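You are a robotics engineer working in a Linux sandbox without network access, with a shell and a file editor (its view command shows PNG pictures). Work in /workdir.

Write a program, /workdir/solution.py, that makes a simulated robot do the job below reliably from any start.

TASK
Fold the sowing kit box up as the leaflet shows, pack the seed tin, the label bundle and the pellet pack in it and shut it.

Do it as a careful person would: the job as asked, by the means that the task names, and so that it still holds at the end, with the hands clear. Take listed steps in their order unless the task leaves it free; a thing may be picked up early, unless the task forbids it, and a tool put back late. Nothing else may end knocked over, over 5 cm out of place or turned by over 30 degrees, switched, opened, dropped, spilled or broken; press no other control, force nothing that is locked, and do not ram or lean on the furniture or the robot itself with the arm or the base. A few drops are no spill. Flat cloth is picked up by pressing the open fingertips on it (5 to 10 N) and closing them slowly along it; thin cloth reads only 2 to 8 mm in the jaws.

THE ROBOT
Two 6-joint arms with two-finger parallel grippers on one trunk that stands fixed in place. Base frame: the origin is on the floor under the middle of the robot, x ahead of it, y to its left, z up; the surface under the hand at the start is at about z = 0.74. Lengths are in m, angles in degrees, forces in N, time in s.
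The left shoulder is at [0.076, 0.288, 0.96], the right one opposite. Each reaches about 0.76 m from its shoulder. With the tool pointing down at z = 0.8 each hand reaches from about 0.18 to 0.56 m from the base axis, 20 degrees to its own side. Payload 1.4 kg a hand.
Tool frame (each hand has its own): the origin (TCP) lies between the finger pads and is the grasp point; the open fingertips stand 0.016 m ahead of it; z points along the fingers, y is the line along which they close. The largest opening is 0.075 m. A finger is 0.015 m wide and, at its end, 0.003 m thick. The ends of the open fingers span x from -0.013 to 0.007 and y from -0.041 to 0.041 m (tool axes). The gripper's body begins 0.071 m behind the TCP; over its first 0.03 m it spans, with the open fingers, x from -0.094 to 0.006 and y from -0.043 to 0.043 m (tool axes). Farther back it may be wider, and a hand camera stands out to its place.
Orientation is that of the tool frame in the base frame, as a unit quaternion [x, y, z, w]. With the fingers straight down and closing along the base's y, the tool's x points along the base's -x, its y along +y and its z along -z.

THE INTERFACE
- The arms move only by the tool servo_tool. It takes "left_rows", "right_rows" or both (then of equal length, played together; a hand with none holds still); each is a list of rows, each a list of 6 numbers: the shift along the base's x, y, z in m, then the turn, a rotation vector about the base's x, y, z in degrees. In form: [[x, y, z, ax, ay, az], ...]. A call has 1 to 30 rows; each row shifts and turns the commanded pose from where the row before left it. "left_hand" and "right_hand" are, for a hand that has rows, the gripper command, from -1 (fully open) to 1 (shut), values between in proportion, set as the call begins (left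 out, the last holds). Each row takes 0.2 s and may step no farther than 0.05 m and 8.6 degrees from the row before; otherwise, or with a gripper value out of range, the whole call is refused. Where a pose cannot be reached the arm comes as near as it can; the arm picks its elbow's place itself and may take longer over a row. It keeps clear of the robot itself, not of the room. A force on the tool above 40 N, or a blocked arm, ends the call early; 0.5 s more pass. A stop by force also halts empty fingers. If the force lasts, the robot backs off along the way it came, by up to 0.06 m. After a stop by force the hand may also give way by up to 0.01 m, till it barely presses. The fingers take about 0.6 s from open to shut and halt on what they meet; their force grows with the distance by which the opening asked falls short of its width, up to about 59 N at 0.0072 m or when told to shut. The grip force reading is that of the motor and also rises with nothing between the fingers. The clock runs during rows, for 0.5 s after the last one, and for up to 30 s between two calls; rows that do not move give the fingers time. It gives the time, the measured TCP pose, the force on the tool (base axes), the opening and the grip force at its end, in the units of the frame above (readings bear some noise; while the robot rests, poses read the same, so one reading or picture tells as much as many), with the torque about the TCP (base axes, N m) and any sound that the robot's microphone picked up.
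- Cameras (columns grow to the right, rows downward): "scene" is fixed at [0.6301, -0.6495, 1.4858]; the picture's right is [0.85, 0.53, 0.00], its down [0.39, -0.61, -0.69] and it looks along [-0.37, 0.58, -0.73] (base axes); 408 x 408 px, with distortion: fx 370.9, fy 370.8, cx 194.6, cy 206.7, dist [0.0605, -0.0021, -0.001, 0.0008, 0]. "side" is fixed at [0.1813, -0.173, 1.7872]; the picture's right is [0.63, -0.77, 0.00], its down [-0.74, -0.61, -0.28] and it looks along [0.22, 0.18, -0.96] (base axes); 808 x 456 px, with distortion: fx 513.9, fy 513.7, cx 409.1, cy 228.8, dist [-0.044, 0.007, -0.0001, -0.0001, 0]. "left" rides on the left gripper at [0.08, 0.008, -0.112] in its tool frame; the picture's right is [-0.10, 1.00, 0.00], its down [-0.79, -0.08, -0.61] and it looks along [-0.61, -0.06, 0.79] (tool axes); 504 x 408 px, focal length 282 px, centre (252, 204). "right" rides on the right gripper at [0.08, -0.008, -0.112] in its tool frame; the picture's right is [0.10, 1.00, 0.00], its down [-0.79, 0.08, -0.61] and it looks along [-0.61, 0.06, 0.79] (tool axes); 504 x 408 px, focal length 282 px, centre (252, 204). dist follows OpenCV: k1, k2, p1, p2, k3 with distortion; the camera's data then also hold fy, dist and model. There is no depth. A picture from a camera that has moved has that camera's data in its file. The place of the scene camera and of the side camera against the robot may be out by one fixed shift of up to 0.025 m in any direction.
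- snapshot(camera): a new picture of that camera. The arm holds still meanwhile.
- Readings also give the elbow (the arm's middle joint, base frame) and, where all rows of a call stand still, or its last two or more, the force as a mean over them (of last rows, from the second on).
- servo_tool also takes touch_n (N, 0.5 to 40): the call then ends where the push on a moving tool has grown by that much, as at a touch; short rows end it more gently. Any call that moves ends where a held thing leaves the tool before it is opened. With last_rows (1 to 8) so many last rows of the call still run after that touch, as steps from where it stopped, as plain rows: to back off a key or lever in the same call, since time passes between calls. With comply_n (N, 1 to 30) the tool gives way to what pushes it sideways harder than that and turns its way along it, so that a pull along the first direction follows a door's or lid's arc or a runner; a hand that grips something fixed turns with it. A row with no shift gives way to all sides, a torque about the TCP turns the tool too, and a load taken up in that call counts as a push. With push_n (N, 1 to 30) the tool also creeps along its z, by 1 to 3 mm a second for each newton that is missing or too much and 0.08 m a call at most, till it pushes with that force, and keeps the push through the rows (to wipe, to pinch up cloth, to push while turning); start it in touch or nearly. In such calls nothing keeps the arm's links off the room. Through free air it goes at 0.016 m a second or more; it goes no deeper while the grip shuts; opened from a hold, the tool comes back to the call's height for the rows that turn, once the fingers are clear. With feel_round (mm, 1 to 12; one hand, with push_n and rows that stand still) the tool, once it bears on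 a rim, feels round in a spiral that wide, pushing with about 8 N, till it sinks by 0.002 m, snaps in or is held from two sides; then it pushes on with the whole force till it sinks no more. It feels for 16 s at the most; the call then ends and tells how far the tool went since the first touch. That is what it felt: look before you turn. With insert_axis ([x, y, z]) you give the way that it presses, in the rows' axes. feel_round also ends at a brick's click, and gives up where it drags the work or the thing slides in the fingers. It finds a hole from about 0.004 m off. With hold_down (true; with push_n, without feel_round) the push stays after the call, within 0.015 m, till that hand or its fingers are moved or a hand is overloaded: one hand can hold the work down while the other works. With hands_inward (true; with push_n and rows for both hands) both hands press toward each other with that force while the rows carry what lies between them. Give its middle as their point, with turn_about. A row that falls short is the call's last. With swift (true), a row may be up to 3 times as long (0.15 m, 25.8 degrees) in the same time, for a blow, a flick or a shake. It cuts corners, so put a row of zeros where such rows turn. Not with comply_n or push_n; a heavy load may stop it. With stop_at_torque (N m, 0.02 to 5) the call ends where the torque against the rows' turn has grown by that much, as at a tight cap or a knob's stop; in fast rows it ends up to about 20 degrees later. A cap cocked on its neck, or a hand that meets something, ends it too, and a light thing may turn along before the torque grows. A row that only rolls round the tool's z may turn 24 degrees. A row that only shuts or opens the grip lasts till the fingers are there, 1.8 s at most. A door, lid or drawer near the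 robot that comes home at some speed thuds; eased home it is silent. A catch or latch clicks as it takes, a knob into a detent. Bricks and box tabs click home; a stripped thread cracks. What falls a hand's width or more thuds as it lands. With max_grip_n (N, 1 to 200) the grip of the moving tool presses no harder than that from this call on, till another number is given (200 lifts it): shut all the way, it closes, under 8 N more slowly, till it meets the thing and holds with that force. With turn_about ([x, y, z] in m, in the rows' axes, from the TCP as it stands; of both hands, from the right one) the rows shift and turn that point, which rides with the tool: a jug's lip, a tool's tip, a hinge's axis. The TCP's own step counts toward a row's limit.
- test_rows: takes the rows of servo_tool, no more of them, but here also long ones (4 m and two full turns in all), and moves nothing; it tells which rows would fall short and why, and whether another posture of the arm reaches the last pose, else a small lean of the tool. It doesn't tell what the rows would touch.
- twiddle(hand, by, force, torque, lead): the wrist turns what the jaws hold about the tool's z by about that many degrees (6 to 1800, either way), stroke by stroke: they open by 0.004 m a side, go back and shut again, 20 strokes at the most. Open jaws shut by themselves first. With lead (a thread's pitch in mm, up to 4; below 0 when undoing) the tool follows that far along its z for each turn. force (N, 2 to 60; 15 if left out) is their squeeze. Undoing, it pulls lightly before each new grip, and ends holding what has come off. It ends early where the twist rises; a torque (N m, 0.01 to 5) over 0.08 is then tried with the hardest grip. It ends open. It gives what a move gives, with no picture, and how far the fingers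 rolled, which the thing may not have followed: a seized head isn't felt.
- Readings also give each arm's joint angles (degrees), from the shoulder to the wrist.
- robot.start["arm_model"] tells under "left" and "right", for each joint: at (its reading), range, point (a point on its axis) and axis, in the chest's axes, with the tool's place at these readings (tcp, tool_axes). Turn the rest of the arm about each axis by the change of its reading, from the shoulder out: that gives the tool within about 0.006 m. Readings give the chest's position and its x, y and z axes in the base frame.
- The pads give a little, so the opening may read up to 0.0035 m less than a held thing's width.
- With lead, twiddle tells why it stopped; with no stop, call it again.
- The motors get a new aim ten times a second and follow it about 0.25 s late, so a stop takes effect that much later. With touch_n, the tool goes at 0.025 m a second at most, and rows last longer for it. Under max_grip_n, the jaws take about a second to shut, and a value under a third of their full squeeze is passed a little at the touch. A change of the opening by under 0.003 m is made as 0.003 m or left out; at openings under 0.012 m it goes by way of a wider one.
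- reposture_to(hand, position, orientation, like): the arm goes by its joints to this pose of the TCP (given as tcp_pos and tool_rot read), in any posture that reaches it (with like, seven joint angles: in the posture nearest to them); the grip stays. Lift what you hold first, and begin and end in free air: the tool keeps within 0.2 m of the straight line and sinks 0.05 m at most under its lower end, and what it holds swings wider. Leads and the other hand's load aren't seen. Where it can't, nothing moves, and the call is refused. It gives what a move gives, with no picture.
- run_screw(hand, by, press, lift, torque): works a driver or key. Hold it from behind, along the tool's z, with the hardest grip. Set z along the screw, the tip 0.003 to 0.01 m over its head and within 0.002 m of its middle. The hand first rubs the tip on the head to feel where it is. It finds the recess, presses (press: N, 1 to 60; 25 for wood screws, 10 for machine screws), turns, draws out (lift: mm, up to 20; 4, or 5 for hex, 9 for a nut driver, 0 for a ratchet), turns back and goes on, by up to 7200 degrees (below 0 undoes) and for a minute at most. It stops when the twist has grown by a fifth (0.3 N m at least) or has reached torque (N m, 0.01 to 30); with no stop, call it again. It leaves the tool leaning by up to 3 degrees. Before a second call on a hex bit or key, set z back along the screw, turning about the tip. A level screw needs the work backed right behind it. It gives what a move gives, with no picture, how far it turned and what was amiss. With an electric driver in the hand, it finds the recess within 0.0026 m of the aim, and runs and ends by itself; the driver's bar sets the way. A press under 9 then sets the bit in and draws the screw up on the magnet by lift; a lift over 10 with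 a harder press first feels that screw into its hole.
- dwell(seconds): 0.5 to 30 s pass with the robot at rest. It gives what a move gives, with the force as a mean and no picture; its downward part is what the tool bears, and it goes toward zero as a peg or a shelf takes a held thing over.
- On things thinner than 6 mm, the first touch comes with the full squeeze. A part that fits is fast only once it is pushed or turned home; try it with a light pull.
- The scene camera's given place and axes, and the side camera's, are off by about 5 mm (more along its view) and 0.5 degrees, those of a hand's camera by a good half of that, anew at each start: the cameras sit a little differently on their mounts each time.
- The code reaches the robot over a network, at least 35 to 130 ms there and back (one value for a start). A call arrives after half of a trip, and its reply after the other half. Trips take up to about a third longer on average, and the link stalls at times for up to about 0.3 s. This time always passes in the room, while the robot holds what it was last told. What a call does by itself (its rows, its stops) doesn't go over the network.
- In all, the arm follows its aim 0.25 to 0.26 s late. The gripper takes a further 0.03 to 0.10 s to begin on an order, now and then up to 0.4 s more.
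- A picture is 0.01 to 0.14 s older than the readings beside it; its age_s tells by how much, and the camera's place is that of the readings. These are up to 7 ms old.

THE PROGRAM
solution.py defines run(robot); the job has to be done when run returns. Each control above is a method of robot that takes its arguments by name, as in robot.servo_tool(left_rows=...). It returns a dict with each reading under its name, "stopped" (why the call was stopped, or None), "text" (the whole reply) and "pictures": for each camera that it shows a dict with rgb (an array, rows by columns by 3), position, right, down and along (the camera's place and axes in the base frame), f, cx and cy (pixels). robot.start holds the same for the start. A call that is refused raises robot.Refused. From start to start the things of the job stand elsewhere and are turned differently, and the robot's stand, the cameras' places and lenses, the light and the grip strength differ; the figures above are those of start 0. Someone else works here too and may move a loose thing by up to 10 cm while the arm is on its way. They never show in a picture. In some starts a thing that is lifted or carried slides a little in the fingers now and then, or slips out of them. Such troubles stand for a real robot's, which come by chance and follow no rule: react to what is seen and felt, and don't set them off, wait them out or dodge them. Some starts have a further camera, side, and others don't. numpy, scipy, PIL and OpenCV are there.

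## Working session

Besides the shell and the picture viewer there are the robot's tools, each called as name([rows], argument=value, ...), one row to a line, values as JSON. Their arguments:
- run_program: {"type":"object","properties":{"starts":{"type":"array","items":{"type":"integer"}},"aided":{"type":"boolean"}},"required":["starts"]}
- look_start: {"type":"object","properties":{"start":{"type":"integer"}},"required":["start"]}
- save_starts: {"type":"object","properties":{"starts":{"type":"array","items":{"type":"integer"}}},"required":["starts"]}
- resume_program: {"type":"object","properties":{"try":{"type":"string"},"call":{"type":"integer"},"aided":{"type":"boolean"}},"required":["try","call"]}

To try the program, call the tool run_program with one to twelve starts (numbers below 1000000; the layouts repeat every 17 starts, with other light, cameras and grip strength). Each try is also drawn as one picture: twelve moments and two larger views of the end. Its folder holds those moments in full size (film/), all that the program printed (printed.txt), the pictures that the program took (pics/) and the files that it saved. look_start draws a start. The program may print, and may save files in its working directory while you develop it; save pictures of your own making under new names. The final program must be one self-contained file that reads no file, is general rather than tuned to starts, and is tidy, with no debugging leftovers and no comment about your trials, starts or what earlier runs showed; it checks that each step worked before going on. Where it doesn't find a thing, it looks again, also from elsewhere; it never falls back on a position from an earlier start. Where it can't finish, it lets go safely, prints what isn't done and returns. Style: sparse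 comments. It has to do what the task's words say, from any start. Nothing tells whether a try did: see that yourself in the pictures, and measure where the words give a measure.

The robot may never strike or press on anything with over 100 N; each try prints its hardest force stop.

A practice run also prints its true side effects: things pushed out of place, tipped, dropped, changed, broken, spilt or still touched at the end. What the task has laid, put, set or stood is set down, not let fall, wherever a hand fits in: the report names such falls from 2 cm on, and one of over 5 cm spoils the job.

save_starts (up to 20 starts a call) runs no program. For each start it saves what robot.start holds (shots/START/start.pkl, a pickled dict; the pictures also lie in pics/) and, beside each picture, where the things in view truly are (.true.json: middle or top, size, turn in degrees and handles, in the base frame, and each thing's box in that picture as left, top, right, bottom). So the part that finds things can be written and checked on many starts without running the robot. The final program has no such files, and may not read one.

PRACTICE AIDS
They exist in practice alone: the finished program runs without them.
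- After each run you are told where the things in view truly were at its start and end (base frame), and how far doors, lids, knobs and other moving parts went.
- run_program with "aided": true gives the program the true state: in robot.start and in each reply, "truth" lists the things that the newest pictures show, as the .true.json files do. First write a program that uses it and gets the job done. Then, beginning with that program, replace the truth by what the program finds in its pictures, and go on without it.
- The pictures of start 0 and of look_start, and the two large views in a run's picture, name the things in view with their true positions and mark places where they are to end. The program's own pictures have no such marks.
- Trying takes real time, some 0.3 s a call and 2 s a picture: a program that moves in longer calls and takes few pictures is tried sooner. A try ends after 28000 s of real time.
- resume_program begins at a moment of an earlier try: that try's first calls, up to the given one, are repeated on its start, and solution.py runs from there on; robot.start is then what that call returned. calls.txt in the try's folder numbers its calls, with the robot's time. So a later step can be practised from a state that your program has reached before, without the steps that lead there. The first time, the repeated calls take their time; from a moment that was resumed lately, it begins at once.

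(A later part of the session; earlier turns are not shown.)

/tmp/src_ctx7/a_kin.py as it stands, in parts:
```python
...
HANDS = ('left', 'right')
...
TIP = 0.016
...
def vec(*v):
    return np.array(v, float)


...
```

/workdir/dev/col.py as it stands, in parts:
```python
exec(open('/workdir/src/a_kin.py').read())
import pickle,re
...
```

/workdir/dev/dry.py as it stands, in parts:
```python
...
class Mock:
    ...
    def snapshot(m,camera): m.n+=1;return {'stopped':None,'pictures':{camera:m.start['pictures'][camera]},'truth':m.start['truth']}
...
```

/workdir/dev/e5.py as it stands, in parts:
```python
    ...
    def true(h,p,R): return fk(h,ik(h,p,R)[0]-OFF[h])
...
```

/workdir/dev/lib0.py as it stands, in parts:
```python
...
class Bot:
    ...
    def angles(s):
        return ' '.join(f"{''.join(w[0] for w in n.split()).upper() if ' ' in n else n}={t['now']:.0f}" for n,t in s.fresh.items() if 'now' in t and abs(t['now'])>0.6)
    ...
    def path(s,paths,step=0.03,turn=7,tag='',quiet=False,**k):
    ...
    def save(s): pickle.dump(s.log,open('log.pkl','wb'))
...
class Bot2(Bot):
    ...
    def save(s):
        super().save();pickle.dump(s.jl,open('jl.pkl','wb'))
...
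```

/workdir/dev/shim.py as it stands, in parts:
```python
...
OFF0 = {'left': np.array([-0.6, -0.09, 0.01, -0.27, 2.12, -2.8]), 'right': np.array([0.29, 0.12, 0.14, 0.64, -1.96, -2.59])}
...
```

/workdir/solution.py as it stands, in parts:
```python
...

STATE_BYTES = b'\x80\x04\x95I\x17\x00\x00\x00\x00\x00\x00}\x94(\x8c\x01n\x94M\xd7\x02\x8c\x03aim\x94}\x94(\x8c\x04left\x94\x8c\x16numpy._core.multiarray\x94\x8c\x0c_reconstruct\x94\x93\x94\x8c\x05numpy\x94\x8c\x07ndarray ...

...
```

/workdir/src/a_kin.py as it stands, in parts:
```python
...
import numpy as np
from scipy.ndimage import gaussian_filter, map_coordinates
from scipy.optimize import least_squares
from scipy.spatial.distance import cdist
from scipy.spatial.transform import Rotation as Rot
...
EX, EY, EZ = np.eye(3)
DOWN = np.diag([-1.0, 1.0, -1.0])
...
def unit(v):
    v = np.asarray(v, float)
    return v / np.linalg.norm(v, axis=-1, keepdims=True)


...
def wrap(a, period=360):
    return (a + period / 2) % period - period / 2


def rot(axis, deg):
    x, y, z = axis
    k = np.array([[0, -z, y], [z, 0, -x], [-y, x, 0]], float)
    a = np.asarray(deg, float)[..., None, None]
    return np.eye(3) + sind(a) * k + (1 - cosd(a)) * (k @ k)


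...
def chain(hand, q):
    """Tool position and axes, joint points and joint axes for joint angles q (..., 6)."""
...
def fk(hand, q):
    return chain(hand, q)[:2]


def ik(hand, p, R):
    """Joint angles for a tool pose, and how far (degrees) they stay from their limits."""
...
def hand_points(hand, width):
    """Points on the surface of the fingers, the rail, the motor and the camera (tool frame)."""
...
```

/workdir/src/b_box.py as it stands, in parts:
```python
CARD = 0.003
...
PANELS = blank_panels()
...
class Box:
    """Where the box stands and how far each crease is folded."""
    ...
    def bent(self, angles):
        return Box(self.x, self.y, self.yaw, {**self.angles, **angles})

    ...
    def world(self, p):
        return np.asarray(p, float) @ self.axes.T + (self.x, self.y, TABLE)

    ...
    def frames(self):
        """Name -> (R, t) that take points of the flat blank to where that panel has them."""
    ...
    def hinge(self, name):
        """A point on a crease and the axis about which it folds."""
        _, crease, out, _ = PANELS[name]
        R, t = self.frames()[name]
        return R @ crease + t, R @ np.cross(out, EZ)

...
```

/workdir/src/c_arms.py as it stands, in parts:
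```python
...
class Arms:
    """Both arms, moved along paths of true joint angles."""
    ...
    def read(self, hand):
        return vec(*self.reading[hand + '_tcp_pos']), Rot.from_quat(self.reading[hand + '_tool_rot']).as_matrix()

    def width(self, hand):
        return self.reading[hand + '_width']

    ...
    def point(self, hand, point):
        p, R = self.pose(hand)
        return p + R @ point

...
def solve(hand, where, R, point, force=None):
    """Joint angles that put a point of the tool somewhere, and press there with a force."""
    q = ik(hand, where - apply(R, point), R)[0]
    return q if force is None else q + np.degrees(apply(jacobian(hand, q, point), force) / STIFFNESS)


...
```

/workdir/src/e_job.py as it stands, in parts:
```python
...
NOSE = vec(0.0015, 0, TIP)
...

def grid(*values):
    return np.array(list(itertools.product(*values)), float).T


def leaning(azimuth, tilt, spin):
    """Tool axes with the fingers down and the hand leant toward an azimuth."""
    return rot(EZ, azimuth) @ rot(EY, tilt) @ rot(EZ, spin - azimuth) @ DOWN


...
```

```bash
cd /workdir && cat > /tmp/c.py <<'E'
import sys;sys.path.insert(0,'dev')
from plan import *
import json
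from PIL import Image
poses=json.load(open('dev/poses.json'))
def proj(p,P):
    R=np.c_[p['right'],p['down'],p['along']];c=(P-p['position'])@R;return c[:,:2]/c[:,2:]*p['f']+[p['cx'],p['cy']]
tiles=[]
for s in range(17):
    st=pickle.load(open(f'shots/{s}/start.pkl','rb'))
    o=f'{s:2d}'
    for c in ('left','right'):
        p=st['pictures'][c];rgb=cv2.GaussianBlur(p['rgb'],(0,0),1.5).astype('f4')+3
        u=np.log(rgb[...,0]/rgb[...,2]);v=np.log(rgb[...,1]**2/rgb[...,0]/rgb[...,2])
        g=(slice(350,400),slice(170,340));top=slice(0,160)
        f=lambda m:f'[{np.percentile(u[top][m],5):.2f} {np.median(u[top][m]):.2f} {np.percentile(u[top][m],95):.2f} v{np.median(v[top][m]):.2f} L{np.median(rgb[top][m][:,1]):.0f}]' if m.sum()>3000 else '[]'
        g0=np.median(u[g])
        o+=f' | g{g0:.2f},{np.median(v[g]):.2f},{np.median(rgb[g]):.0f} card'+f(u[top]-g0>0.35)+' tab'+f(u[top]-g0<-0.05)
        if c=='left': tiles.append(cv2.resize(p['rgb'][:300],None,fx=.55,fy=.55,interpolation=cv2.INTER_AREA))
    print(o,round(p['f']),'dist' in p)
print({k:v for k,v in p.items() if k!='rgb'})
tiles.append(tiles[0]*0);Image.fromarray(np.vstack([np.hstack(tiles[i*6:i*6+6]) for i in range(3)])).save('pics/m.png')
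L=pickle.load(open('runs/057_start0/log.pkl','rb'));print([ (k,v) for k,v in pickle.load(open('runs/057_start0/states.pkl','rb'))[750]['truth'].items() if k in('seed tin','label bundle','leaflet')])
E
python /tmp/c.py
```

```text
 0 | g0.11,0.05,59 card[0.47 0.50 0.54 v0.15 L146] tab[-0.16 -0.12 -0.03 v0.08 L119] | g0.19,0.04,60 card[0.54 0.57 0.87 v0.15 L145] tab[-0.10 -0.05 0.05 v0.07 L121] 282 False
 1 | g0.08,0.05,76 card[0.44 0.46 0.49 v0.15 L202] tab[-0.15 -0.11 -0.03 v0.08 L157] | g-0.02,0.08,70 card[0.37 0.48 0.56 v0.21 L96] tab[-0.23 -0.20 -0.11 v0.11 L122] 282 False
 2 | g0.15,-0.02,60 card[0.51 0.53 0.55 v0.09 L158] tab[-0.11 -0.07 0.02 v0.02 L117] | g0.06,0.01,69 card[0.43 0.52 0.60 v0.13 L102] tab[-0.15 -0.12 -0.02 v0.05 L141] 282 False
 3 | g0.13,0.03,49 card[0.49 0.52 0.55 v0.13 L162] tab[-0.11 -0.07 0.03 v0.05 L136] | g0.21,0.04,57 card[0.58 0.65 0.78 v0.16 L109] tab[-0.03 0.01 0.14 v0.07 L129] 282 False
 4 | g0.08,0.05,57 card[0.44 0.46 0.50 v0.15 L176] tab[-0.16 -0.12 -0.03 v0.08 L141] | g0.11,0.04,75 card[0.47 0.49 0.53 v0.15 L203] tab[-0.11 -0.09 0.01 v0.08 L158] 282 False
 5 | g0.13,0.04,58 card[0.49 0.50 0.53 v0.14 L163] tab[-0.13 -0.09 0.00 v0.07 L127] | g0.14,0.03,69 card[0.52 0.64 0.74 v0.15 L116] tab[-0.09 -0.06 0.04 v0.06 L133] 282 False
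 6 | g0.09,0.00,56 card[0.44 0.46 0.51 v0.10 L165] tab[-0.17 -0.13 -0.04 v0.03 L136] | g0.12,0.02,78 card[0.48 0.51 0.54 v0.12 L190] tab[-0.11 -0.08 0.01 v0.05 L151] 282 False
 7 | g0.05,0.00,57 card[0.41 0.43 0.46 v0.10 L180] tab[-0.16 -0.12 -0.05 v0.03 L140] | g0.05,-0.02,66 card[0.41 0.47 0.55 v0.09 L120] tab[-0.18 -0.16 -0.05 v0.01 L163] 282 False
 8 | g0.02,0.05,76 card[0.39 0.41 0.43 v0.15 L200] tab[-0.20 -0.15 -0.07 v0.08 L154] | g-0.11,0.06,66 card[0.25 0.33 0.41 v0.17 L123] tab[-0.32 -0.29 -0.20 v0.09 L149] 282 False
 9 | g0.09,0.05,77 card[0.45 0.47 0.51 v0.15 L205] tab[-0.13 -0.11 -0.02 v0.08 L162] | g0.05,0.02,51 card[0.43 0.53 0.60 v0.13 L115] tab[-0.17 -0.14 -0.04 v0.06 L127] 282 False
10 | g0.13,0.00,60 card[0.48 0.49 0.65 v0.10 L173] tab[-0.13 -0.09 0.03 v0.03 L133] | g0.02,-0.05,69 card[0.40 0.56 0.63 v0.08 L116] tab[-0.23 -0.20 -0.09 v-0.01 L126] 282 False
11 | g0.19,0.04,50 card[0.57 0.70 0.86 v0.17 L128] tab[-0.04 0.05 0.13 v0.07 L257] | g0.11,0.02,64 card[0.49 0.54 0.72 v0.15 L156] tab[-0.11 -0.05 0.03 v0.05 L136] 282 False
12 | g-0.01,0.06,61 card[0.35 0.38 0.43 v0.15 L184] tab[-0.23 -0.20 -0.12 v0.09 L152] | g0.02,0.06,56 card[0.37 0.40 0.45 v0.15 L161] tab[-0.20 -0.17 -0.08 v0.09 L131] 282 False
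13 | g0.15,-0.00,69 card[0.51 0.53 0.70 v0.11 L192] tab[-0.07 -0.04 0.05 v0.03 L154] | g0.10,0.00,73 card[0.47 0.51 0.63 v0.10 L170] tab[-0.11 -0.09 0.01 v0.03 L148] 282 False
14 | g0.10,0.02,79 card[0.46 0.47 0.56 v0.12 L214] tab[-0.11 -0.06 0.01 v0.05 L173] | g0.03,0.05,70 card[0.40 0.46 0.56 v0.17 L129] tab[-0.17 -0.14 -0.06 v0.08 L153] 282 False
15 | g0.13,0.03,72 card[0.48 0.50 0.53 v0.12 L188] tab[-0.14 -0.10 0.01 v0.06 L148] | g0.10,0.02,86 card[0.45 0.47 0.62 v0.11 L192] tab[-0.14 -0.10 0.00 v0.05 L155] 282 False
16 | g0.08,0.00,72 card[0.44 0.46 0.49 v0.10 L202] tab[-0.15 -0.10 -0.02 v0.04 L157] | g0.08,0.01,70 card[0.44 0.46 0.49 v0.11 L207] tab[-0.14 -0.10 -0.01 v0.04 L141] 282 False
{'position': array([ 0.2777, -0.1744,  1.0639]), 'right': array([-0.0968,  0.9953,  0.0031]), 'down': array([0.7853, 0.0746, 0.6146]), 'along': array([ 0.6114,  0.062 , -0.7889]), 'f': 282.3, 'cx': 252.0, 'cy': 204.0, 'age_s': 0.031}
[('seed tin', {'name': 'seed tin', 'centre': [0.613, -0.158, 0.75], 'size': [0.053, 0.053, 0.02], 'yaw': 118.0, 'tilt': 0, 'foot_top_z': [0.74, 0.76]}), ('label bundle', {'name': 'label bundle', 'centre': [0.431, -0.2, 0.749], 'size': [0.1, 0.02, 0.018], 'yaw': -17.0, 'tilt': 0, 'foot_top_z': [0.74, 0.758]}), ('leaflet', {'name': 'leaflet', 'centre': [0.672, 0.172, 0.873], 'size': [0.42, 0.193, 0.265], 'yaw': -79.0, 'tilt': 0, 'foot_top_z': [0.74, 1.005]})]
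```

View /workdir/pics/m.png

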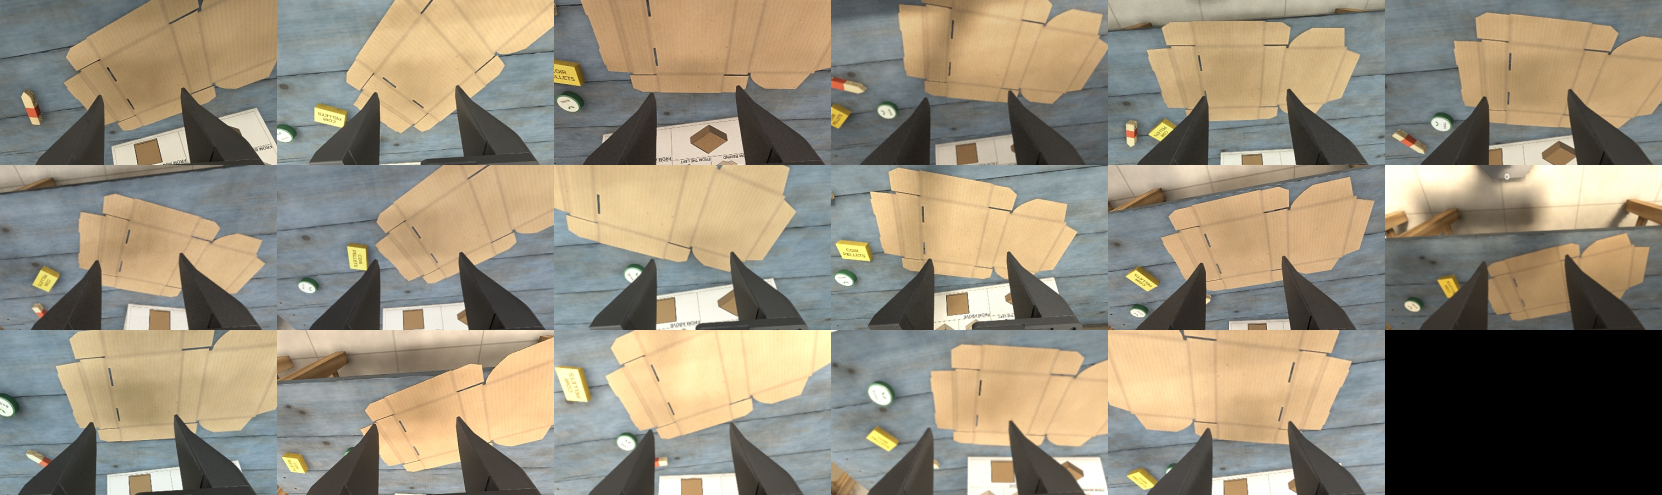

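```bash
cd /workdir && ls runs/057_start0/pics | head; ls runs/003_start0/pics | head -5; du -sh runs; df -h . | tail -1; cat runs/057_start0/pics/*.json | head -c 600; echo; tail -3 runs/057_start0/calls.txt | cut -c1-200; python - <<'E'
import sys;sys.path.insert(0,'dev')
from plan import *
out={h:[] for h in HANDS}
for s in range(17):
    st=pickle.load(open(f'shots/{s}/start.pkl','rb'))
    for h in HANDS:
        p=st['pictures'][h];T=Rot.from_quat(st[h+'_tool_rot']).as_matrix();R=np.c_[p['right'],p['down'],p['along']]
        place=T.T@(p['position']-st[h+'_tcp_pos']);M=T.T@R
        g=p['rgb'].astype('f4').mean(2);tips=[]
        for sg in (-1,1):
            c=(vec(0.006,sg*0.039,TIP)-place)@M;u,v=(c[:2]/c[2]*p['f']+[p['cx'],p['cy']]).astype(int)
            w=cv2.resize(g[v-22:v+22,u-22:u+22],None,fx=4,fy=4)
            dark=np.median(w[-30:][w[-30:]<np.percentile(w[-30:],30)]);lv=(dark+np.median(w[:20]))/2
            n,lab=cv2.connectedComponents((w<lv).astype('u1'));k=np.bincount(lab[-1][lab[-1]>0]).argmax() if (lab[-1]>0).any() else -1
            r,cc=np.nonzero(lab==k)
            if not len(r) or r.min()==0: tips+= [np.nan]*2;continue
            m=r<r.min()+12;uv=vec(u-22+(cc[m].mean()+.5)/4,v-22+(r[m].mean()+.5)/4)
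            ray=M@np.r_[(uv-[p['cx'],p['cy']])/p['f'],1];P=place+ray*(0.0145-place[2])/ray[2];tips+=list(P[:2]*1e3)
        out[h].append(tips)
    if s==0: print(place,M)
for h in HANDS:
    a=np.array(out[h]);print(h,np.nanmedian(a,0),np.nanmean(a,0),np.nanstd(a,0),'sep',np.round(a[:,3]-a[:,1],1))
E
```

```text
804_scene.json
804_scene.png
805_side.json
805_side.png
823_scene.json
823_scene.png
826_scene.json
826_scene.png
833_scene.json
833_scene.png
000_left.json
000_left.png
000_right.json
000_right.png
000_scene.json
495M	runs
/dev/vda        252G  2.0G   80G   3% /
{"position": [0.6301, -0.6495, 1.4858], "right": [0.8468, 0.5319, 0.0], "down": [0.3863, -0.6149, -0.6875], "along": [-0.3657, 0.5822, -0.7262], "f": 370.9, "cx": 194.6, "cy": 206.7, "fy": 370.8, "dist": [0.0605, -0.0021, -0.001, 0.0008, 0], "model": "radial", "age_s": 0.038}{"position": [0.1813, -0.173, 1.7872], "right": [0.6341, -0.7733, 0.0], "down": [-0.7428, -0.6091, -0.2782], "along": [0.2151, 0.1764, -0.9605], "f": 513.9, "cx": 409.1, "cy": 228.8, "fy": 513.7, "dist": [-0.044, 0.007, -0.0001, -0.0001, 0], "model": "radial", "age_s": 0.021}{"position": [0.6301, -0.6495, 1.4858], "right":
771 1281.5 s servo_tool
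772 1281.6 s snapshot
773 1281.7 s snapshot
[ 0.0806 -0.0077 -0.1117] [[ 0.099  -0.7888 -0.6067]
 [ 0.9951  0.0787  0.0601]
 [ 0.0003 -0.6097  0.7926]]
left [  6.6759 -37.4327   6.5188  40.434 ] [  6.7772 -38.0178   6.3566  40.3809] [3.3521 3.6639 2.3642 3.123 ] sep [78.2 75.8 81.6 88.2 77.6 80.9 79.1 80.2 71.4 73.6 78.7 78.3 78.5 67.4 87.1 77.9 78.1]
right [  5.5979 -38.7131   5.5712  38.8457] [  5.1235 -38.5394   5.6367  38.5049] [2.0598 2.1067 2.5744 3.4306] sep [80.2  nan  nan 78.8 79.   nan 76.9  nan 76.3 78.4 77.3 69.2 78.7 80.  76.4  nan 67.2]
```

```bash
cd /workdir && cat > src/d_eyes.py <<'E'


FINGERTIPS = vec((0.0062, -0.0391, 0.0145), (0.0062, 0.0391, 0.0145))
RIG_SPREAD = np.tile([0.5, 0.5, 0.5, 2.5, 2.5, 2.5, 3, 3, 3, 0.35, 0.35, 0.35], 2)
PLAY = vec(0.2, 0.12, 0.1, 0.17, 0.3, 0.25)


def sample(image, uv):
    at = (uv.reshape(len(uv), -1, 2) - 0.5).astype('f4')
    return cv2.remap(image, at, None, cv2.INTER_LINEAR).reshape(uv.shape[:-1] + image.shape[2:])


def outline_points(step=0.006):
    """For each panel: points along its edges with their outward directions, and points all over it."""
    marks = {}
    for name, (_, _, _, outline) in PANELS.items():
        rows = []
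        for a, b in zip(outline, np.roll(outline, -1, 0)):
            out = unit(vec(b[1] - a[1], a[0] - b[0]))
            out *= np.sign(out @ (a - outline.mean(0)))
            n = int(np.linalg.norm(b - a) / step)
            rows += [(*(a + (b - a) * (k + 0.5) / n), 0, *out, 0) for k in range(n)]
        rows = np.array(rows)
        tabs = (rows[:, 1] < -0.177) & (np.abs(np.abs(rows[:, 0]) - 0.046) < 0.02)
        inner = grid(*[np.linspace(lo, hi, 2 * int((hi - lo) / 0.013) + 3)[1::2] for lo, hi in zip(outline.min(0), outline.max(0))]).T
        hull = ConvexHull(outline).equations
        inner = inner[(inner @ hull[:, :2].T + hull[:, 2] < -0.002).all(1)]
        marks[name] = rows[~tabs, :3], rows[~tabs, 3:], np.c_[inner, np.full(len(inner), CARD / 2)], hull
    return marks


MARKS = outline_points()


def family(name):
    """A panel and all that hang on it."""
    return [name] + [n for child, panel in PANELS.items() if panel[0] == name for n in family(child)]


def blocked(box, eye, points, names=PANELS, ahead=0.0):
    """Whether these panels cross each line of sight more than so far ahead of its point."""
    rays = points - eye
    limit = 1 - ahead / np.linalg.norm(rays, axis=1)
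    hit = np.zeros(len(points), bool)
    for name in names:
        R, t = box.frames()[name]
        origin, local, hull = (eye - t) @ R, rays @ R, MARKS[name][3]
        along = (CARD / 2 - origin[2]) / (local[:, 2] + 1e-12)
        crossing = origin[:2] + along[:, None] * local[:, :2]
        hit |= (along < limit) & (along > 0) & ((crossing @ hull[:, :2].T + hull[:, 2]).max(1) < 0)
    return hit


class View:
    """A picture from a hand's camera. Colours are judged against the grey of the gripper in it."""

    def __init__(self, hand, picture, mount, width):
        self.hand, self.f, self.centre = hand, picture['f'], vec(picture['cx'], picture['cy'])
        tool = camera_axes(picture) @ mount[1].T
        self.joints = ik(hand, picture['position'] - tool @ mount[0], tool)[0]
        self.play = np.zeros(6)
        rgb = np.asarray(picture['rgb'], 'f4') + 3
        self.place, self.axes = mount
        self.free = np.ones(rgb.shape[:2], 'f4')
        shape = hand_points(hand, round(width, 3))
        shape = shape[(shape[:, 0] < 0.009) & (shape[:, 2] > -0.09)]
        for part in (shape[(shape[:, 1] * s >= 0) & (shape[:, 2] > -0.06)] for s in (-1, 1)):
            cv2.fillConvexPoly(self.free, cv2.convexHull(self.project(part).astype('i4')), 0)
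        rail = self.project(shape[shape[:, 2] < -0.06] * (1, 1.1, 1))
        cv2.fillConvexPoly(self.free, cv2.convexHull(rail.astype('i4')), 0)
        grey = np.median(rgb[cv2.erode(1 - self.free, np.ones((25, 25))) > 0], axis=0)
        self.free = cv2.erode(self.free, np.ones((13, 13)))
        self.rgb = rgb / grey
        red, green, blue = np.moveaxis(np.log(cv2.GaussianBlur(self.rgb, (0, 0), 0.7)), 2, 0)
        self.light, self.warm, self.green = green, red - blue, 2 * green - red - blue
        self.table = (self.warm < -0.03) & (self.light > -0.1) & (rgb[..., 2] < 250) & (self.free > 0)
        brown = (self.warm > np.where(rgb[..., 0] > 250, 0.08, 0.2)) & (self.green < 0.3) & (red - green < 0.45)
        self.card = (brown * self.free - self.table).astype('f4')

    def project(self, points):
        p = (points - self.place) @ self.axes
        return p[..., :2] / np.maximum(p[..., 2:], 0.01) * self.f + self.centre

    def rays(self, uv):
        return np.c_[(uv - self.centre) / self.f, np.ones(len(uv))] @ self.axes.T

    def ground(self, uv, z):
        rays = self.rays(uv)
        return self.place + rays * (z - self.place[2]) / np.minimum(rays[:, 2:], -0.01)

    def slope(self, points, normals):
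        """How the picture of each point moves along a normal as the point moves."""
        depth = (points - self.place) @ self.axes[:, 2]
        along = ((self.project(points) - self.centre) * normals).sum(1)
        return np.c_[self.f * normals, -along] @ self.axes.T / depth[:, None]

    def edges(self, box, names):
        """The visible edge points of these panels: places, pixels, normals, panels, and which have no card beyond."""
        parts = []
        for name in names:
            (R, t), (points, out, _, _) = box.frames()[name], MARKS[name]
            points, along = points @ R.T + t, np.c_[-out[:, 1], out[:, 0], out[:, 2]] @ R.T
            parts.append((points, along, out @ R.T, np.tile(R[:, 2], (len(out), 1)), np.full(len(out), name, object)))
        points, along, out, up, owner = map(np.concatenate, zip(*parts))
        normals = unit((self.project(points + 0.001 * along) - self.project(points))[:, ::-1] * (1, -1) + 1e-9)
        slope = self.slope(points, normals)
        sign = np.sign((slope * out).sum(1, keepdims=True))
        normals, slope = normals * sign, slope * sign
        points = points + CARD * up * ((slope * up).sum(1, keepdims=True) > 0)
        uv = self.project(points)
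        seen = (sample(self.free, uv) > 0.9) & ~blocked(box, self.place, points, ahead=0.008)
        beyond = points + 3.5 * slope / (slope * slope).sum(1, keepdims=True)
        return points[seen], uv[seen], normals[seen], owner[seen], ~blocked(box, self.place, beyond[seen], ahead=-1)

    def rims(self, box, names, reach):
        """Where card meets table near these panels' outline: places, how they move the picture, misses in pixels, panels."""
        points, uv, normals, owner, outer = self.edges(box, names)
        if not outer.any():
            return np.zeros((0, 3)), np.zeros((0, 3)), np.zeros(0), owner[:0]
        points, uv, normals, owner = points[outer], uv[outer], normals[outer], owner[outer]
        steps = np.arange(-reach - 2.5, reach + 2.6, 0.5)
        line = uv[:, None] + steps[:, None] * normals[:, None]
        card, warm = sample(self.card, line), sample(self.warm, line)
        drop = warm[:, 3:-7] - warm[:, 7:-3]
        strength = np.where((card[:, :-10] > 0.5) & (card[:, 10:] < -0.5), drop * (1 - 0.4 * (steps[5:-5] / reach) ** 2), 0)
        i, k = np.arange(len(uv)), np.clip(strength.argmax(1), 1, strength.shape[1] - 2)
        a, b, c = drop[i, k - 1], drop[i, k], drop[i, k + 1]
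        miss = steps[k + 5] + 0.5 * np.clip(0.5 * (a - c) / np.minimum(a - 2 * b + c, -1e-6), -1, 1)
        found = strength[i, k] > 0.1
        return points[found], self.slope(points[found], normals[found]), miss[found], owner[found]


def camera_axes(picture):
    return Rot.from_matrix(np.c_[picture['right'], picture['down'], picture['along']]).as_matrix()


def turning(axis, point):
    """The twist of a turn by one degree."""
    return np.radians(np.r_[axis, np.cross(point, axis)])


class Eyes:
    """The hand cameras. The rig holds, for each arm, the errors of its six joints and of its camera's mount."""

    def __init__(self, arms):
        self.arms, self.mounts = arms, {}
        self.rig, self.certainty = np.zeros(24), np.diag(RIG_SPREAD ** -2.0)
        for hand in HANDS:
            (p, R), picture = arms.read(hand), arms.reading['pictures'][hand]
            self.mounts[hand] = (picture['position'] - p) @ R, R.T @ camera_axes(picture)

    @staticmethod
    def part(hand):
        return slice(0, 12) if hand == 'left' else slice(12, 24)

    def take(self, hand):
        picture = self.arms.robot.snapshot(camera=hand)['pictures'][hand]
        view = View(hand, picture, self.mounts[hand], self.arms.width(hand))
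        self.place(view)
        return view

    def place(self, view):
        """Sets the camera's true pose and returns the twists of the rig's errors."""
        error, (place, axes) = self.rig[self.part(view.hand)], self.mounts[view.hand]
        p, R, points, joints = chain(view.hand, view.joints + error[:6] + view.play)
        view.place = p + R @ (place + error[6:9] / 1000)
        view.axes = R @ Rot.from_rotvec(error[9:], degrees=True).as_matrix() @ axes
        return np.array([*map(turning, joints, points), *np.c_[0 * R, R.T / 1000], *[turning(a, view.place) for a in R.T]])

    def sight_fingers(self, views):
        """Corrects a camera's mount by where it shows the open fingertips."""
        view, part = views[0], self.part(views[0].hand)
        place, axes = view.place, view.axes = self.mounts[view.hand]
        light = np.max([v.rgb.max(2) for v in views], axis=0)
        for tip, (u, v) in zip(FINGERTIPS, view.project(FINGERTIPS).astype(int)):
            window = cv2.resize(light[v - 22:v + 22, u - 22:u + 22], None, fx=4, fy=4)
            dark, bright = np.percentile(window[-30:], 15), np.median(window[:20])
            labels = cv2.connectedComponents((window < (dark + bright) / 2).astype('u1'))[1]
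            rows, columns = np.nonzero(labels == np.bincount(labels[-1], labels[-1] > 0).argmax())
            if bright > 1.4 * dark and rows.min() > 0:
                top = rows < rows.min() + 12
                seen = vec(u - 22, v - 22) + (vec(columns[top].mean(), rows[top].mean()) + 0.5) / 4
                slope, J = view.slope(np.tile(tip, (2, 1)), np.eye(2)), np.zeros((2, 24))
                J[:, part.start + 6:part.stop] = -np.c_[slope / 1000, np.radians(np.cross(tip - place, slope))]
                self.certainty += J.T @ J
                self.rig += np.linalg.solve(self.certainty, J.T @ (seen - view.project(tip) - J @ self.rig))
        self.place(view)

    def locate(self, views, box, reach, turn, step=0.012):
        """The pose near a guess at which the box best covers the card that is seen, and how well it does."""
        spots = grid(np.arange(-0.16, 0.17, 0.02), np.arange(-0.21, 0.35, 0.02), [0]).T
        inner = np.vstack([MARKS[n][2][::2] @ R.T + t for n, (R, t) in box.frames().items()])
        spots = box.world(spots[cdist(spots[:, :2], box.local(inner)[:, :2]).min(1) < 0.035])
        points = np.vstack([inner, spots])
        labels = [np.r_[np.ones(len(inner)), -1.0 * ~blocked(box, v.place, spots, ahead=-1)] for v in views]
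        shifts = grid(*[np.arange(-r, r + step / 2, step) for r in np.broadcast_to(reach, 2)], [0]).T
        best = -np.inf, box
        for yaw in box.yaw + np.arange(-turn, turn + 1, 500 * step):
            moved = Box(box.x, box.y, yaw).world(box.local(points)) + shifts[:, None]
            scores = sum(sample(v.card, v.project(moved)) @ label for v, label in zip(views, labels))
            x, y, _ = shifts[np.argmax(scores)]
            best = max(best, (scores.max(), Box(box.x + x, box.y + y, wrap(yaw), box.angles)), key=lambda b: b[0])
        return best[1], best[0] / len(points)

    def fit(self, views, box, reaches, creases=(), names=PANELS, calibrate=False):
        """Fits the box's pose, these creases (name -> spread), the joints' play and maybe the rig to the card's outline."""
        creases, start, rig = dict(creases), box, self.rig.copy()
        first = 3 + len(creases)
        spread = np.r_[0.05, 0.05, 15, list(creases.values()), np.ones(24), np.tile(PLAY, len(views))]
        prior = np.diag(spread ** -2.0)
        prior[first:first + 24, first:first + 24] = self.certainty * (1 if calibrate else 1e6)
        x = np.r_[np.zeros(first + 24), np.ravel([v.play for v in views])]
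        for reach in reaches:
            rows, misses = [], []
            for i, view in enumerate(views):
                twists = self.place(view)
                points, slope, miss, owner = view.rims(box, names, reach)
                moments, J = np.c_[np.cross(points, slope), slope], np.zeros((len(miss), len(x)))
                J[:, :3] = np.c_[slope[:, :2], moments @ turning(EZ, vec(box.x, box.y, 0))]
                for k, name in enumerate(creases):
                    J[:, 3 + k] = moments @ turning(*box.hinge(name)[::-1]) * np.isin(owner, family(name))
                J[:, first:first + 24][:, self.part(view.hand)] = -moments @ twists.T
                J[:, first + 24 + 6 * i:][:, :6] = -moments @ twists[:6].T
                rows.append(J)
                misses.append(miss)
            J, miss, step = np.vstack(rows), np.concatenate(misses), np.zeros(len(x))
            for scale in np.geomspace(reach, max(reach / 6, 0.6), 5):
                weight = 1 / (1 + ((miss - J @ step) / scale) ** 2) / max(scale, 0.8) ** 2
                certainty = J.T @ (J * weight[:, None]) + prior
                step = np.linalg.solve(certainty, J.T @ (weight * miss) - prior @ x)
            x += step
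            box = Box(start.x + x[0], start.y + x[1], start.yaw + x[2], start.angles)
            box = box.bent({n: start.angles[n] + a for n, a in zip(creases, x[3:])})
            self.rig = rig + x[first:first + 24] * calibrate
            for view, play in zip(views, x[first + 24:].reshape(-1, 6)):
                view.play = play.copy()
                self.place(view)
        self.pending = np.linalg.inv(np.linalg.inv(certainty)[first:first + 24, first:first + 24])
        return box, int((np.abs(miss - J @ step) < 1).sum())

    def calibrate(self, views, box):
        """Finds the arms' errors from views of the flat blank, taking them in one by one."""
        rig = self.rig.copy()
        for n in range(1, len(views) + 1):
            known, self.rig = self.rig, rig
            box, _ = self.fit(views[:n], box, (30, 18, 10, 5), calibrate=True)
        return box
E
python - <<'E'
def sub(f,a,b,n=1):
    s=open(f).read(); assert a in s,(f,a); open(f,'w').write(s.replace(a,b) if n==0 else s.replace(a,b,n))
def between(f,a,b,new):
    s=open(f).read(); i=s.index(a); j=s.index(b,i) if b else len(s); open(f,'w').write(s[:i]+new+s[j:])
f='/workdir/src/d_eyes.py'
sub('/workdir/src/a_kin.py',"from scipy.ndimage import gaussian_filter, map_coordinates\nfrom scipy.optimize import least_squares\n","from scipy.spatial import ConvexHull\n")
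sub(f,"creases, start, rig = dict(creases), box, self.rig.copy()","creases, start = dict(creases), box")
sub(f,"x = np.r_[np.zeros(first + 24), np.ravel","x = np.r_[np.zeros(first), (self.rig - self.known) * calibrate, np.ravel")
sub(f,"self.rig = rig + x[first:first + 24] * calibrate","self.rig = self.known + x[first:first + 24] if calibrate else self.rig")
sub(f,"self.rig, self.certainty = np.zeros(24), np.diag(RIG_SPREAD ** -2.0)","self.rig, self.known, self.certainty = np.zeros(24), np.zeros(24), np.diag(RIG_SPREAD ** -2.0)")
sub(f,"self.rig += np.linalg.solve(self.certainty, J.T @ (seen - view.project(tip) - J @ self.rig))","self.rig = self.known = self.rig + np.linalg.solve(self.certainty, J.T @ (seen - view.project(tip) - J @ self.rig))")
sub(f,"        self.pending = np.linalg.inv(np.linalg.inv(certainty)[first:first + 24, first:first + 24])\n        return box, int((np.abs(miss - J @ step) < 1).sum())","        return box, np.linalg.inv(certainty)[first:first + 24, first:first + 24]")
between(f,"    def calibrate(self",None,'''    def calibrate(self, views, box):
        """Finds the arms' errors from views of the flat blank, taking them in one by one."""
        for n in range(1, len(views) + 1):
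            box, _ = self.fit(views[:n], box, (32, 20, 12, 6), calibrate=True)
        box, spread = self.fit(views, box, (4, 3, 2), calibrate=True)
        self.known, self.certainty = self.rig, np.linalg.inv(spread)
        self.arms.offset = {h: self.rig[self.part(h)][:6] for h in HANDS}
        return box
''')
s=open('/workdir/src/e_job.py').read()
i=s.index('def grid(');j=s.index('def leaning(')
open('/workdir/src/e_job.py','w').write(s[:i]+s[j:])
sub('/workdir/src/a_kin.py','def rot(axis',s[i:j]+'def rot(axis')
E
cat > dev/v0.py <<'E'
import sys;sys.path.insert(0,'dev')
from plan import *
import json
from PIL import Image
st=pickle.load(open('shots/0/start.pkl','rb'))
class R: start=st
L={n:(c,r['pictures'][c]) for c,n,r in pickle.load(open('runs/003_start0/log.pkl','rb')) if c in HANDS}
bp=json.load(open('dev/poses.json'))[0];print(bp)
for names in (['l01','r00','l09','l10','l11','r02','r03','r04'],['l02','r01','l06','l08','l12','r05','r07','r03'],[n for n in L if n not in('l13','l14','r06')]):
    eyes=Eyes(Arms(R()));t=time.time()
    V=[View(*L[n],eyes.mounts[L[n][0]],0.075) for n in names]
    for h in HANDS: eyes.sight_fingers([v for v in V if v.hand==h])
    for v in V: eyes.place(v)
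    print(eyes.rig[6:12],eyes.rig[18:])
    box,sc=eyes.locate(V[:2],Box(0.42,0.2,0),(0.15,0.24),180,0.02);print(box.x,box.y,box.yaw,sc,time.time()-t)
    box=eyes.calibrate(V,box);print(box.x,box.y,box.yaw,time.time()-t);print(eyes.rig.reshape(2,12).round(2));print(np.sqrt(np.diag(np.linalg.inv(eyes.certainty))).round(2))
    print([(len(m),round(np.median(m),2),round(np.median(abs(m)),2)) for m in (v.rims(box,PANELS,3)[2] for v in V)][:8])
    for h in HANDS:
        q=solve(h,vec(0.4,0,0.745),DOWN,NOSE);print(h,(fk(h,q+eyes.arms.offset[h]-OFF0[h])[0]-fk(h,q)[0])*1e3)
v=V[0];Image.fromarray(np.hstack([(x.card*120+128).astype('u1') for x in V[1:4]])).save('pics/m.png')
E
export OMP_NUM_THREADS=1 OPENBLAS_NUM_THREADS=1; python dev/v0.py
```

```text
[0.4061915660542023, 0.09265365211891309, 0.2864470659332445]
[-0.5896 -2.2507 -0.0202  0.0406 -0.018   0.0941] [-2.1464 -2.7799  2.6643  0.1426 -0.0173 -0.0138]
0.4099999999999999 0.07999999999999996 20.0 0.8420998564414115 1.0519616603851318
0.4043176561234812 0.09328279223650995 16.5698292199191 1.7152607440948486
[[-0.5   0.25 -0.05 -0.07  1.48 -2.67  0.21 -2.31 -0.92 -0.01 -0.09  0.15]
 [ 0.25  0.36  0.19  0.55 -1.47 -2.46 -1.9  -2.92  2.12  0.07  0.01 -0.01]]
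[0.25 0.26 0.35 0.29 0.22 0.4  0.63 0.71 0.97 0.18 0.2  0.29 0.24 0.27 0.39 0.31 0.3  0.44 0.75 0.8  0.9  0.24 0.23 0.29]
[(167, np.float64(0.04), np.float64(0.25)), (145, np.float64(0.0), np.float64(0.17)), (61, np.float64(0.05), np.float64(0.13)), (99, np.float64(0.02), np.float64(0.2)), (0, np.float64(nan), np.float64(nan)), (70, np.float64(0.07), np.float64(0.16)), (57, np.float64(-0.0), np.float64(0.13)), (113, np.float64(0.0), np.float64(0.26))]
left [-1.8997  0.0777 -1.8844]
right [-1.2334  0.3137 -1.8091]
[-0.5387 -2.2786 -0.018   0.053  -0.0165  0.0752] [-2.0273 -2.7753  2.7904  0.1295 -0.0115  0.0084]
0.4099999999999999 0.09999999999999995 20.0 0.58611174683755 0.9702398777008057
0.40502609814521423 0.09277530160466287 16.617772074492688 1.623847246170044
[[-0.39 -0.11  0.09 -0.07  1.6  -2.67 -0.3  -2.22 -0.05  0.06 -0.09  0.14]
 [ 0.14  0.3   0.24  0.39 -1.63 -2.32 -1.84 -2.78  1.92  0.12  0.08  0.04]]
[0.26 0.29 0.39 0.37 0.3  0.4  0.76 0.84 1.06 0.26 0.24 0.3  0.23 0.26 0.4  0.38 0.32 0.44 0.74 0.86 0.96 0.27 0.24 0.3 ]
[(76, np.float64(0.08), np.float64(0.3)), (106, np.float64(0.01), np.float64(0.2)), (44, np.float64(0.03), np.float64(0.12)), (79, np.float64(0.01), np.float64(0.13)), (0, np.float64(nan), np.float64(nan)), (57, np.float64(0.0), np.float64(0.5)), (30, np.float64(0.04), np.float64(0.13)), (57, np.float64(0.02), np.float64(0.13))]
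left [-0.8241  0.7353  0.225 ]
right [ 0.06   -0.4381 -1.7516]
[-0.5906 -2.2505 -0.0218  0.0402 -0.0181  0.0948] [-2.0406 -2.7801  2.8022  0.1292 -0.0117  0.0094]
0.4099999999999999 0.07999999999999996 20.0 0.8633995818075899 1.2488481998443604
0.40505628132834 0.09240150923001797 16.375225471232035 5.333338975906372
[[-0.62  0.31 -0.12 -0.22  1.69 -2.65  0.6  -2.12 -1.17  0.07 -0.2   0.23]
 [ 0.15  0.34  0.27  0.43 -1.54 -2.56 -1.71 -2.8   1.74  0.1   0.04  0.02]]
[0.19 0.18 0.24 0.23 0.16 0.32 0.52 0.66 0.81 0.15 0.16 0.29 0.18 0.25 0.36 0.27 0.26 0.36 0.66 0.78 0.82 0.23 0.21 0.29]
[(144, np.float64(0.02), np.float64(0.2)), (167, np.float64(0.05), np.float64(0.23)), (76, np.float64(0.09), np.float64(0.31)), (50, np.float64(-0.09), np.float64(0.15)), (44, np.float64(-0.06), np.float64(0.17)), (57, np.float64(0.06), np.float64(0.18)), (43, np.float64(0.02), np.float64(0.07)), (85, np.float64(0.0), np.float64(0.14))]
left [-1.5356 -0.7411 -2.2888]
right [-0.5037 -0.3134 -2.0718]
numpy/_core/fromnumeric.py:3860: RuntimeWarning: Mean of empty slice.
  return _methods._mean(a, axis=axis, dtype=dtype,
numpy/_core/_methods.py:144: RuntimeWarning: invalid value encountered in scalar divide
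  ret = ret.dtype.type(ret / rcount)
```

```bash
cd /workdir && cat >> dev/v0.py <<'E'
def draw(v,box,names=PANELS,k=1):
    im=np.clip(v.rgb*55,0,255).astype('u1');im=cv2.resize(im,None,fx=k,fy=k,interpolation=cv2.INTER_CUBIC)
    p,uv,n,o,outer=v.edges(box,names)
    for a,b in zip(uv,outer): cv2.circle(im,tuple((a*k*16-8).astype(int)),12,(255,0,0) if b else (0,255,0),-1,cv2.LINE_AA,4)
    return im
W=[V[names.index(n)] for n in ('l11','l12','r00')]
Image.fromarray(np.vstack([np.hstack([np.dstack([(x.card*120+128).astype('u1')]*3) for x in W]),np.hstack([draw(x,box) for x in W])])).save('pics/m.png')
import collections
D=collections.defaultdict(list)
for v in V:
    p,sl,m,o=v.rims(box,PANELS,3);l=box.local(p)
    for a,s,mm,oo in zip(l,sl,m,o):
        pts,out=MARKS[oo][:2];k=np.argmin(np.linalg.norm(pts[:,:2]-a[:2],axis=1));d=box.axes@out[k]
        D[oo,int(np.round(np.degrees(np.arctan2(out[k,1],out[k,0])))),a[2]>0.001].append(mm/(s@d)*1e3)
for k in sorted(D):
    if len(D[k])>14: print(k[0],k[1],'top' if k[2] else 'bot',len(D[k]),round(np.median(D[k]),2),end=' | ')
E
export OMP_NUM_THREADS=1 OPENBLAS_NUM_THREADS=1; python dev/v0.py 2>/dev/null | tail -1
```

```text
inner wall -177 bot 57 0.06 | inner wall -177 top 20 0.15 | inner wall -90 top 110 -0.1 | inner wall -3 top 68 0.34 | left back ear 0 top 15 0.25 | left back ear 90 top 18 0.31 | left back ear 180 bot 27 -0.08 | left front ear -150 bot 15 -0.35 | left front ear -150 top 18 -0.11 | left front ear -90 bot 15 0.32 | left front ear -90 top 37 0.28 | left front ear 180 bot 42 0.02 | left front ear 180 top 25 0.09 | left side 180 bot 151 -0.0 | left side 180 top 74 -0.01 | lid 0 top 16 1.51 | lid flap 16 top 44 -0.25 | lid flap 90 top 88 -0.23 | right back ear 0 top 41 -0.07 | right back ear 90 top 19 0.58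 | right front ear -90 bot 15 0.1 | right front ear -90 top 35 0.01 | right front ear -30 top 27 -0.48 | right front ear 0 top 58 -0.22 | right lid wing 0 top 93 0.28 | right lid wing 69 top 57 0.24 | right side 0 top 234 -0.09 | 
```

View /workdir/pics/m.png

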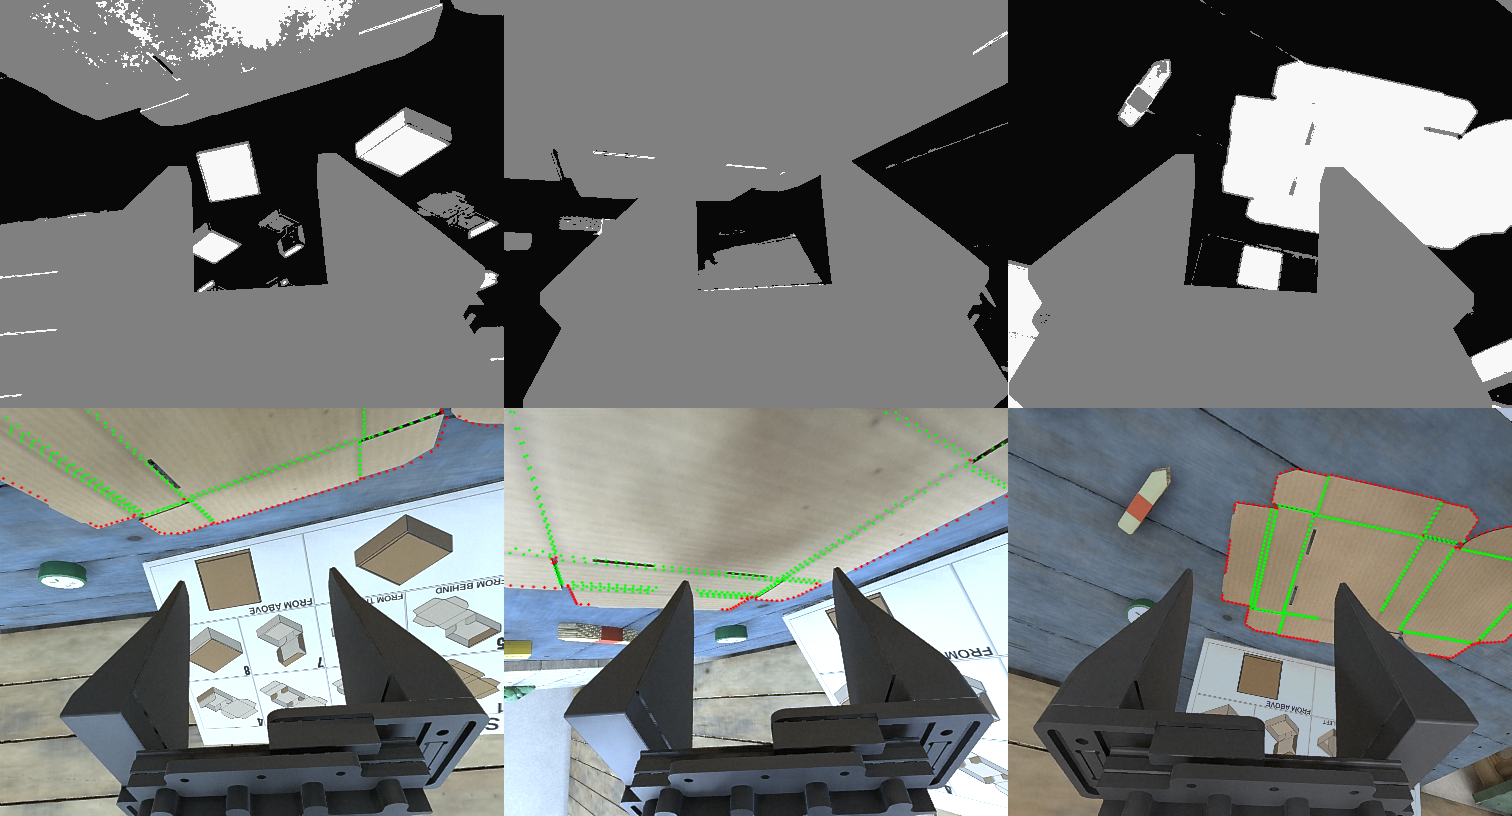

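```bash
cd /workdir && cat > /tmp/c.py <<'E'
import sys;sys.path.insert(0,'dev')
from plan import *
import matplotlib
E
cat > /tmp/c.py <<'E'
import sys;sys.path.insert(0,'dev')
from plan import *
from PIL import Image
L=[(n,r['pictures'][c]['rgb']) for c,n,r in pickle.load(open('runs/003_start0/log.pkl','rb')) if c in HANDS]
L+=[(f's{s}{h[0]}',pickle.load(open(f'shots/{s}/start.pkl','rb'))['pictures'][h]['rgb']) for s in range(17) for h in HANDS[:1]]
tiles=[]
for n,rgb in L:
    x=np.log(cv2.GaussianBlur(rgb[:290].astype('f4')+3,(0,0),0.7));m=(x[...,1]>np.log(85))
    u=(x[...,0]-x[...,2])[m];l=x[...,1][m]
    H=np.histogram2d(l,u,(100,240),((4.3,5.6),(-0.6,1.0)))[0][::-1]
    im=cv2.applyColorMap((np.log1p(H)*40).clip(0,255).astype('u1'),cv2.COLORMAP_INFERNO)[...,::-1].copy()
    for k in np.arange(-0.4,1,0.2): im[::4,int((k+0.6)*150)]=(0,255,0) if abs(k)<0.01 else 120
    cv2.putText(im,n,(2,95),0,0.4,(255,255,255));tiles.append(im)
Image.fromarray(np.vstack([np.hstack(tiles[i*6:i*6+6]) for i in range(7)])).save('pics/m.png')
E
python /tmp/c.py
```

```text
(no output)
```

View /workdir/pics/m.png

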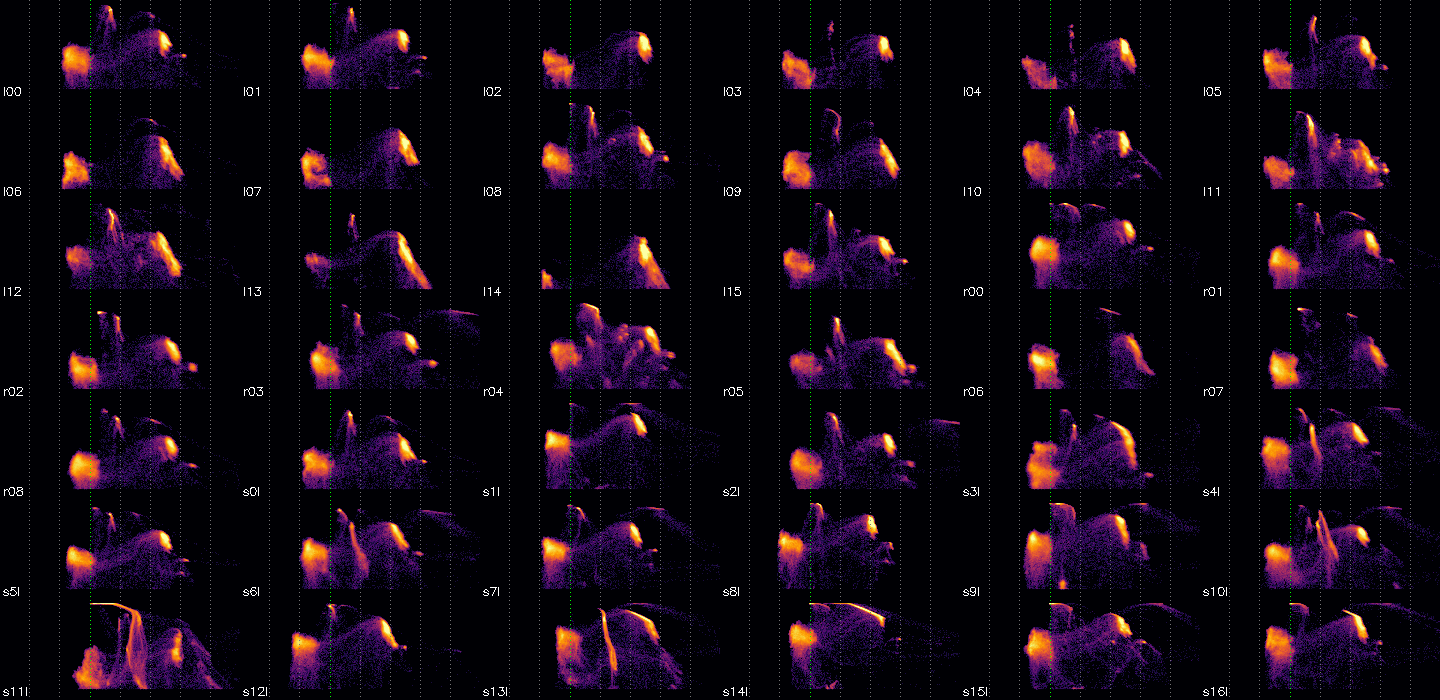

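```bash
cd /workdir && cat > /tmp/c.py <<'E'
import sys;sys.path.insert(0,'dev')
from plan import *
from PIL import Image
import json
tiles=[]
for s in range(17):
    st=pickle.load(open(f'shots/{s}/start.pkl','rb'))
    for h in HANDS:
        rgb=st['pictures'][h]['rgb']
        x=np.log(cv2.GaussianBlur(rgb.astype('f4')+3,(0,0),0.7));w=x[...,0]-x[...,2];g=2*x[...,1]-x[...,0]-x[...,2]
        m=(x[...,1]>np.log(85));m[165:]=0;m&=w<np.percentile(w[m],3)+0.18;w-=np.median(w[m]);g-=np.median(g[m])
        for t in json.load(open(f'shots/{s}/pics/000_{h}.true.json'))['things']:
            if t['name'] in('seed tin','label bundle','pellet pack'):
                b=[int(v) for v in t.get('box') or t.get('picture_box')];u,v=(b[0]+b[2])//2,(b[1]+b[3])//2
                if 40<u<464 and 40<v<260:
                    c=(slice(v-40,v+40),slice(u-40,u+40))
                    f=lambda a,k:np.dstack([cv2.applyColorMap(((a[c]+0.3)*k).clip(0,255).astype('u1'),cv2.COLORMAP_TURBO)[...,::-1]])
                    tiles.append((t['name'],np.vstack([rgb[c],f(w,140),f(g,140)])))
tiles=[t for n,t in sorted(tiles,key=lambda t:t[0])][::2][:19]
bar=cv2.applyColorMap(np.tile(np.linspace(0,255,240).astype('u1')[::-1,None],(1,80)),cv2.COLORMAP_TURBO)[...,::-1].copy()
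for k in np.arange(-0.2,1.5,0.2): cv2.putText(bar,f'{k:.1f}',(5,int(240-(k+0.3)*140*240/255)+4),0,0.4,(0,0,0))
Image.fromarray(np.hstack(tiles+[bar])).save('pics/m.png')
E
python - <<'E'
import json
print([t for t in json.load(open('/workdir/shots/0/pics/000_left.true.json'))['things'] if 'bundle' in t['name']])
E
python /tmp/c.py
```

```text
[{'name': 'label bundle', 'centre': [0.431, -0.2, 0.749], 'size': [0.1, 0.02, 0.018], 'yaw': -17.0, 'tilt': 0, 'foot_top_z': [0.74, 0.758], 'box': [39, 160, 78, 227]}]Traceback (most recent call last):
  File "/tmp/c.py", line 14, in <module>
    b=[int(v) for v in t.get('box') or t.get('picture_box')];u,v=(b[0]+b[2])//2,(b[1]+b[3])//2
                       ^^^^^^^^^^^^^^^^^^^^^^^^^^^^^^^^^^^^
TypeError: 'NoneType' object is not iterable
```

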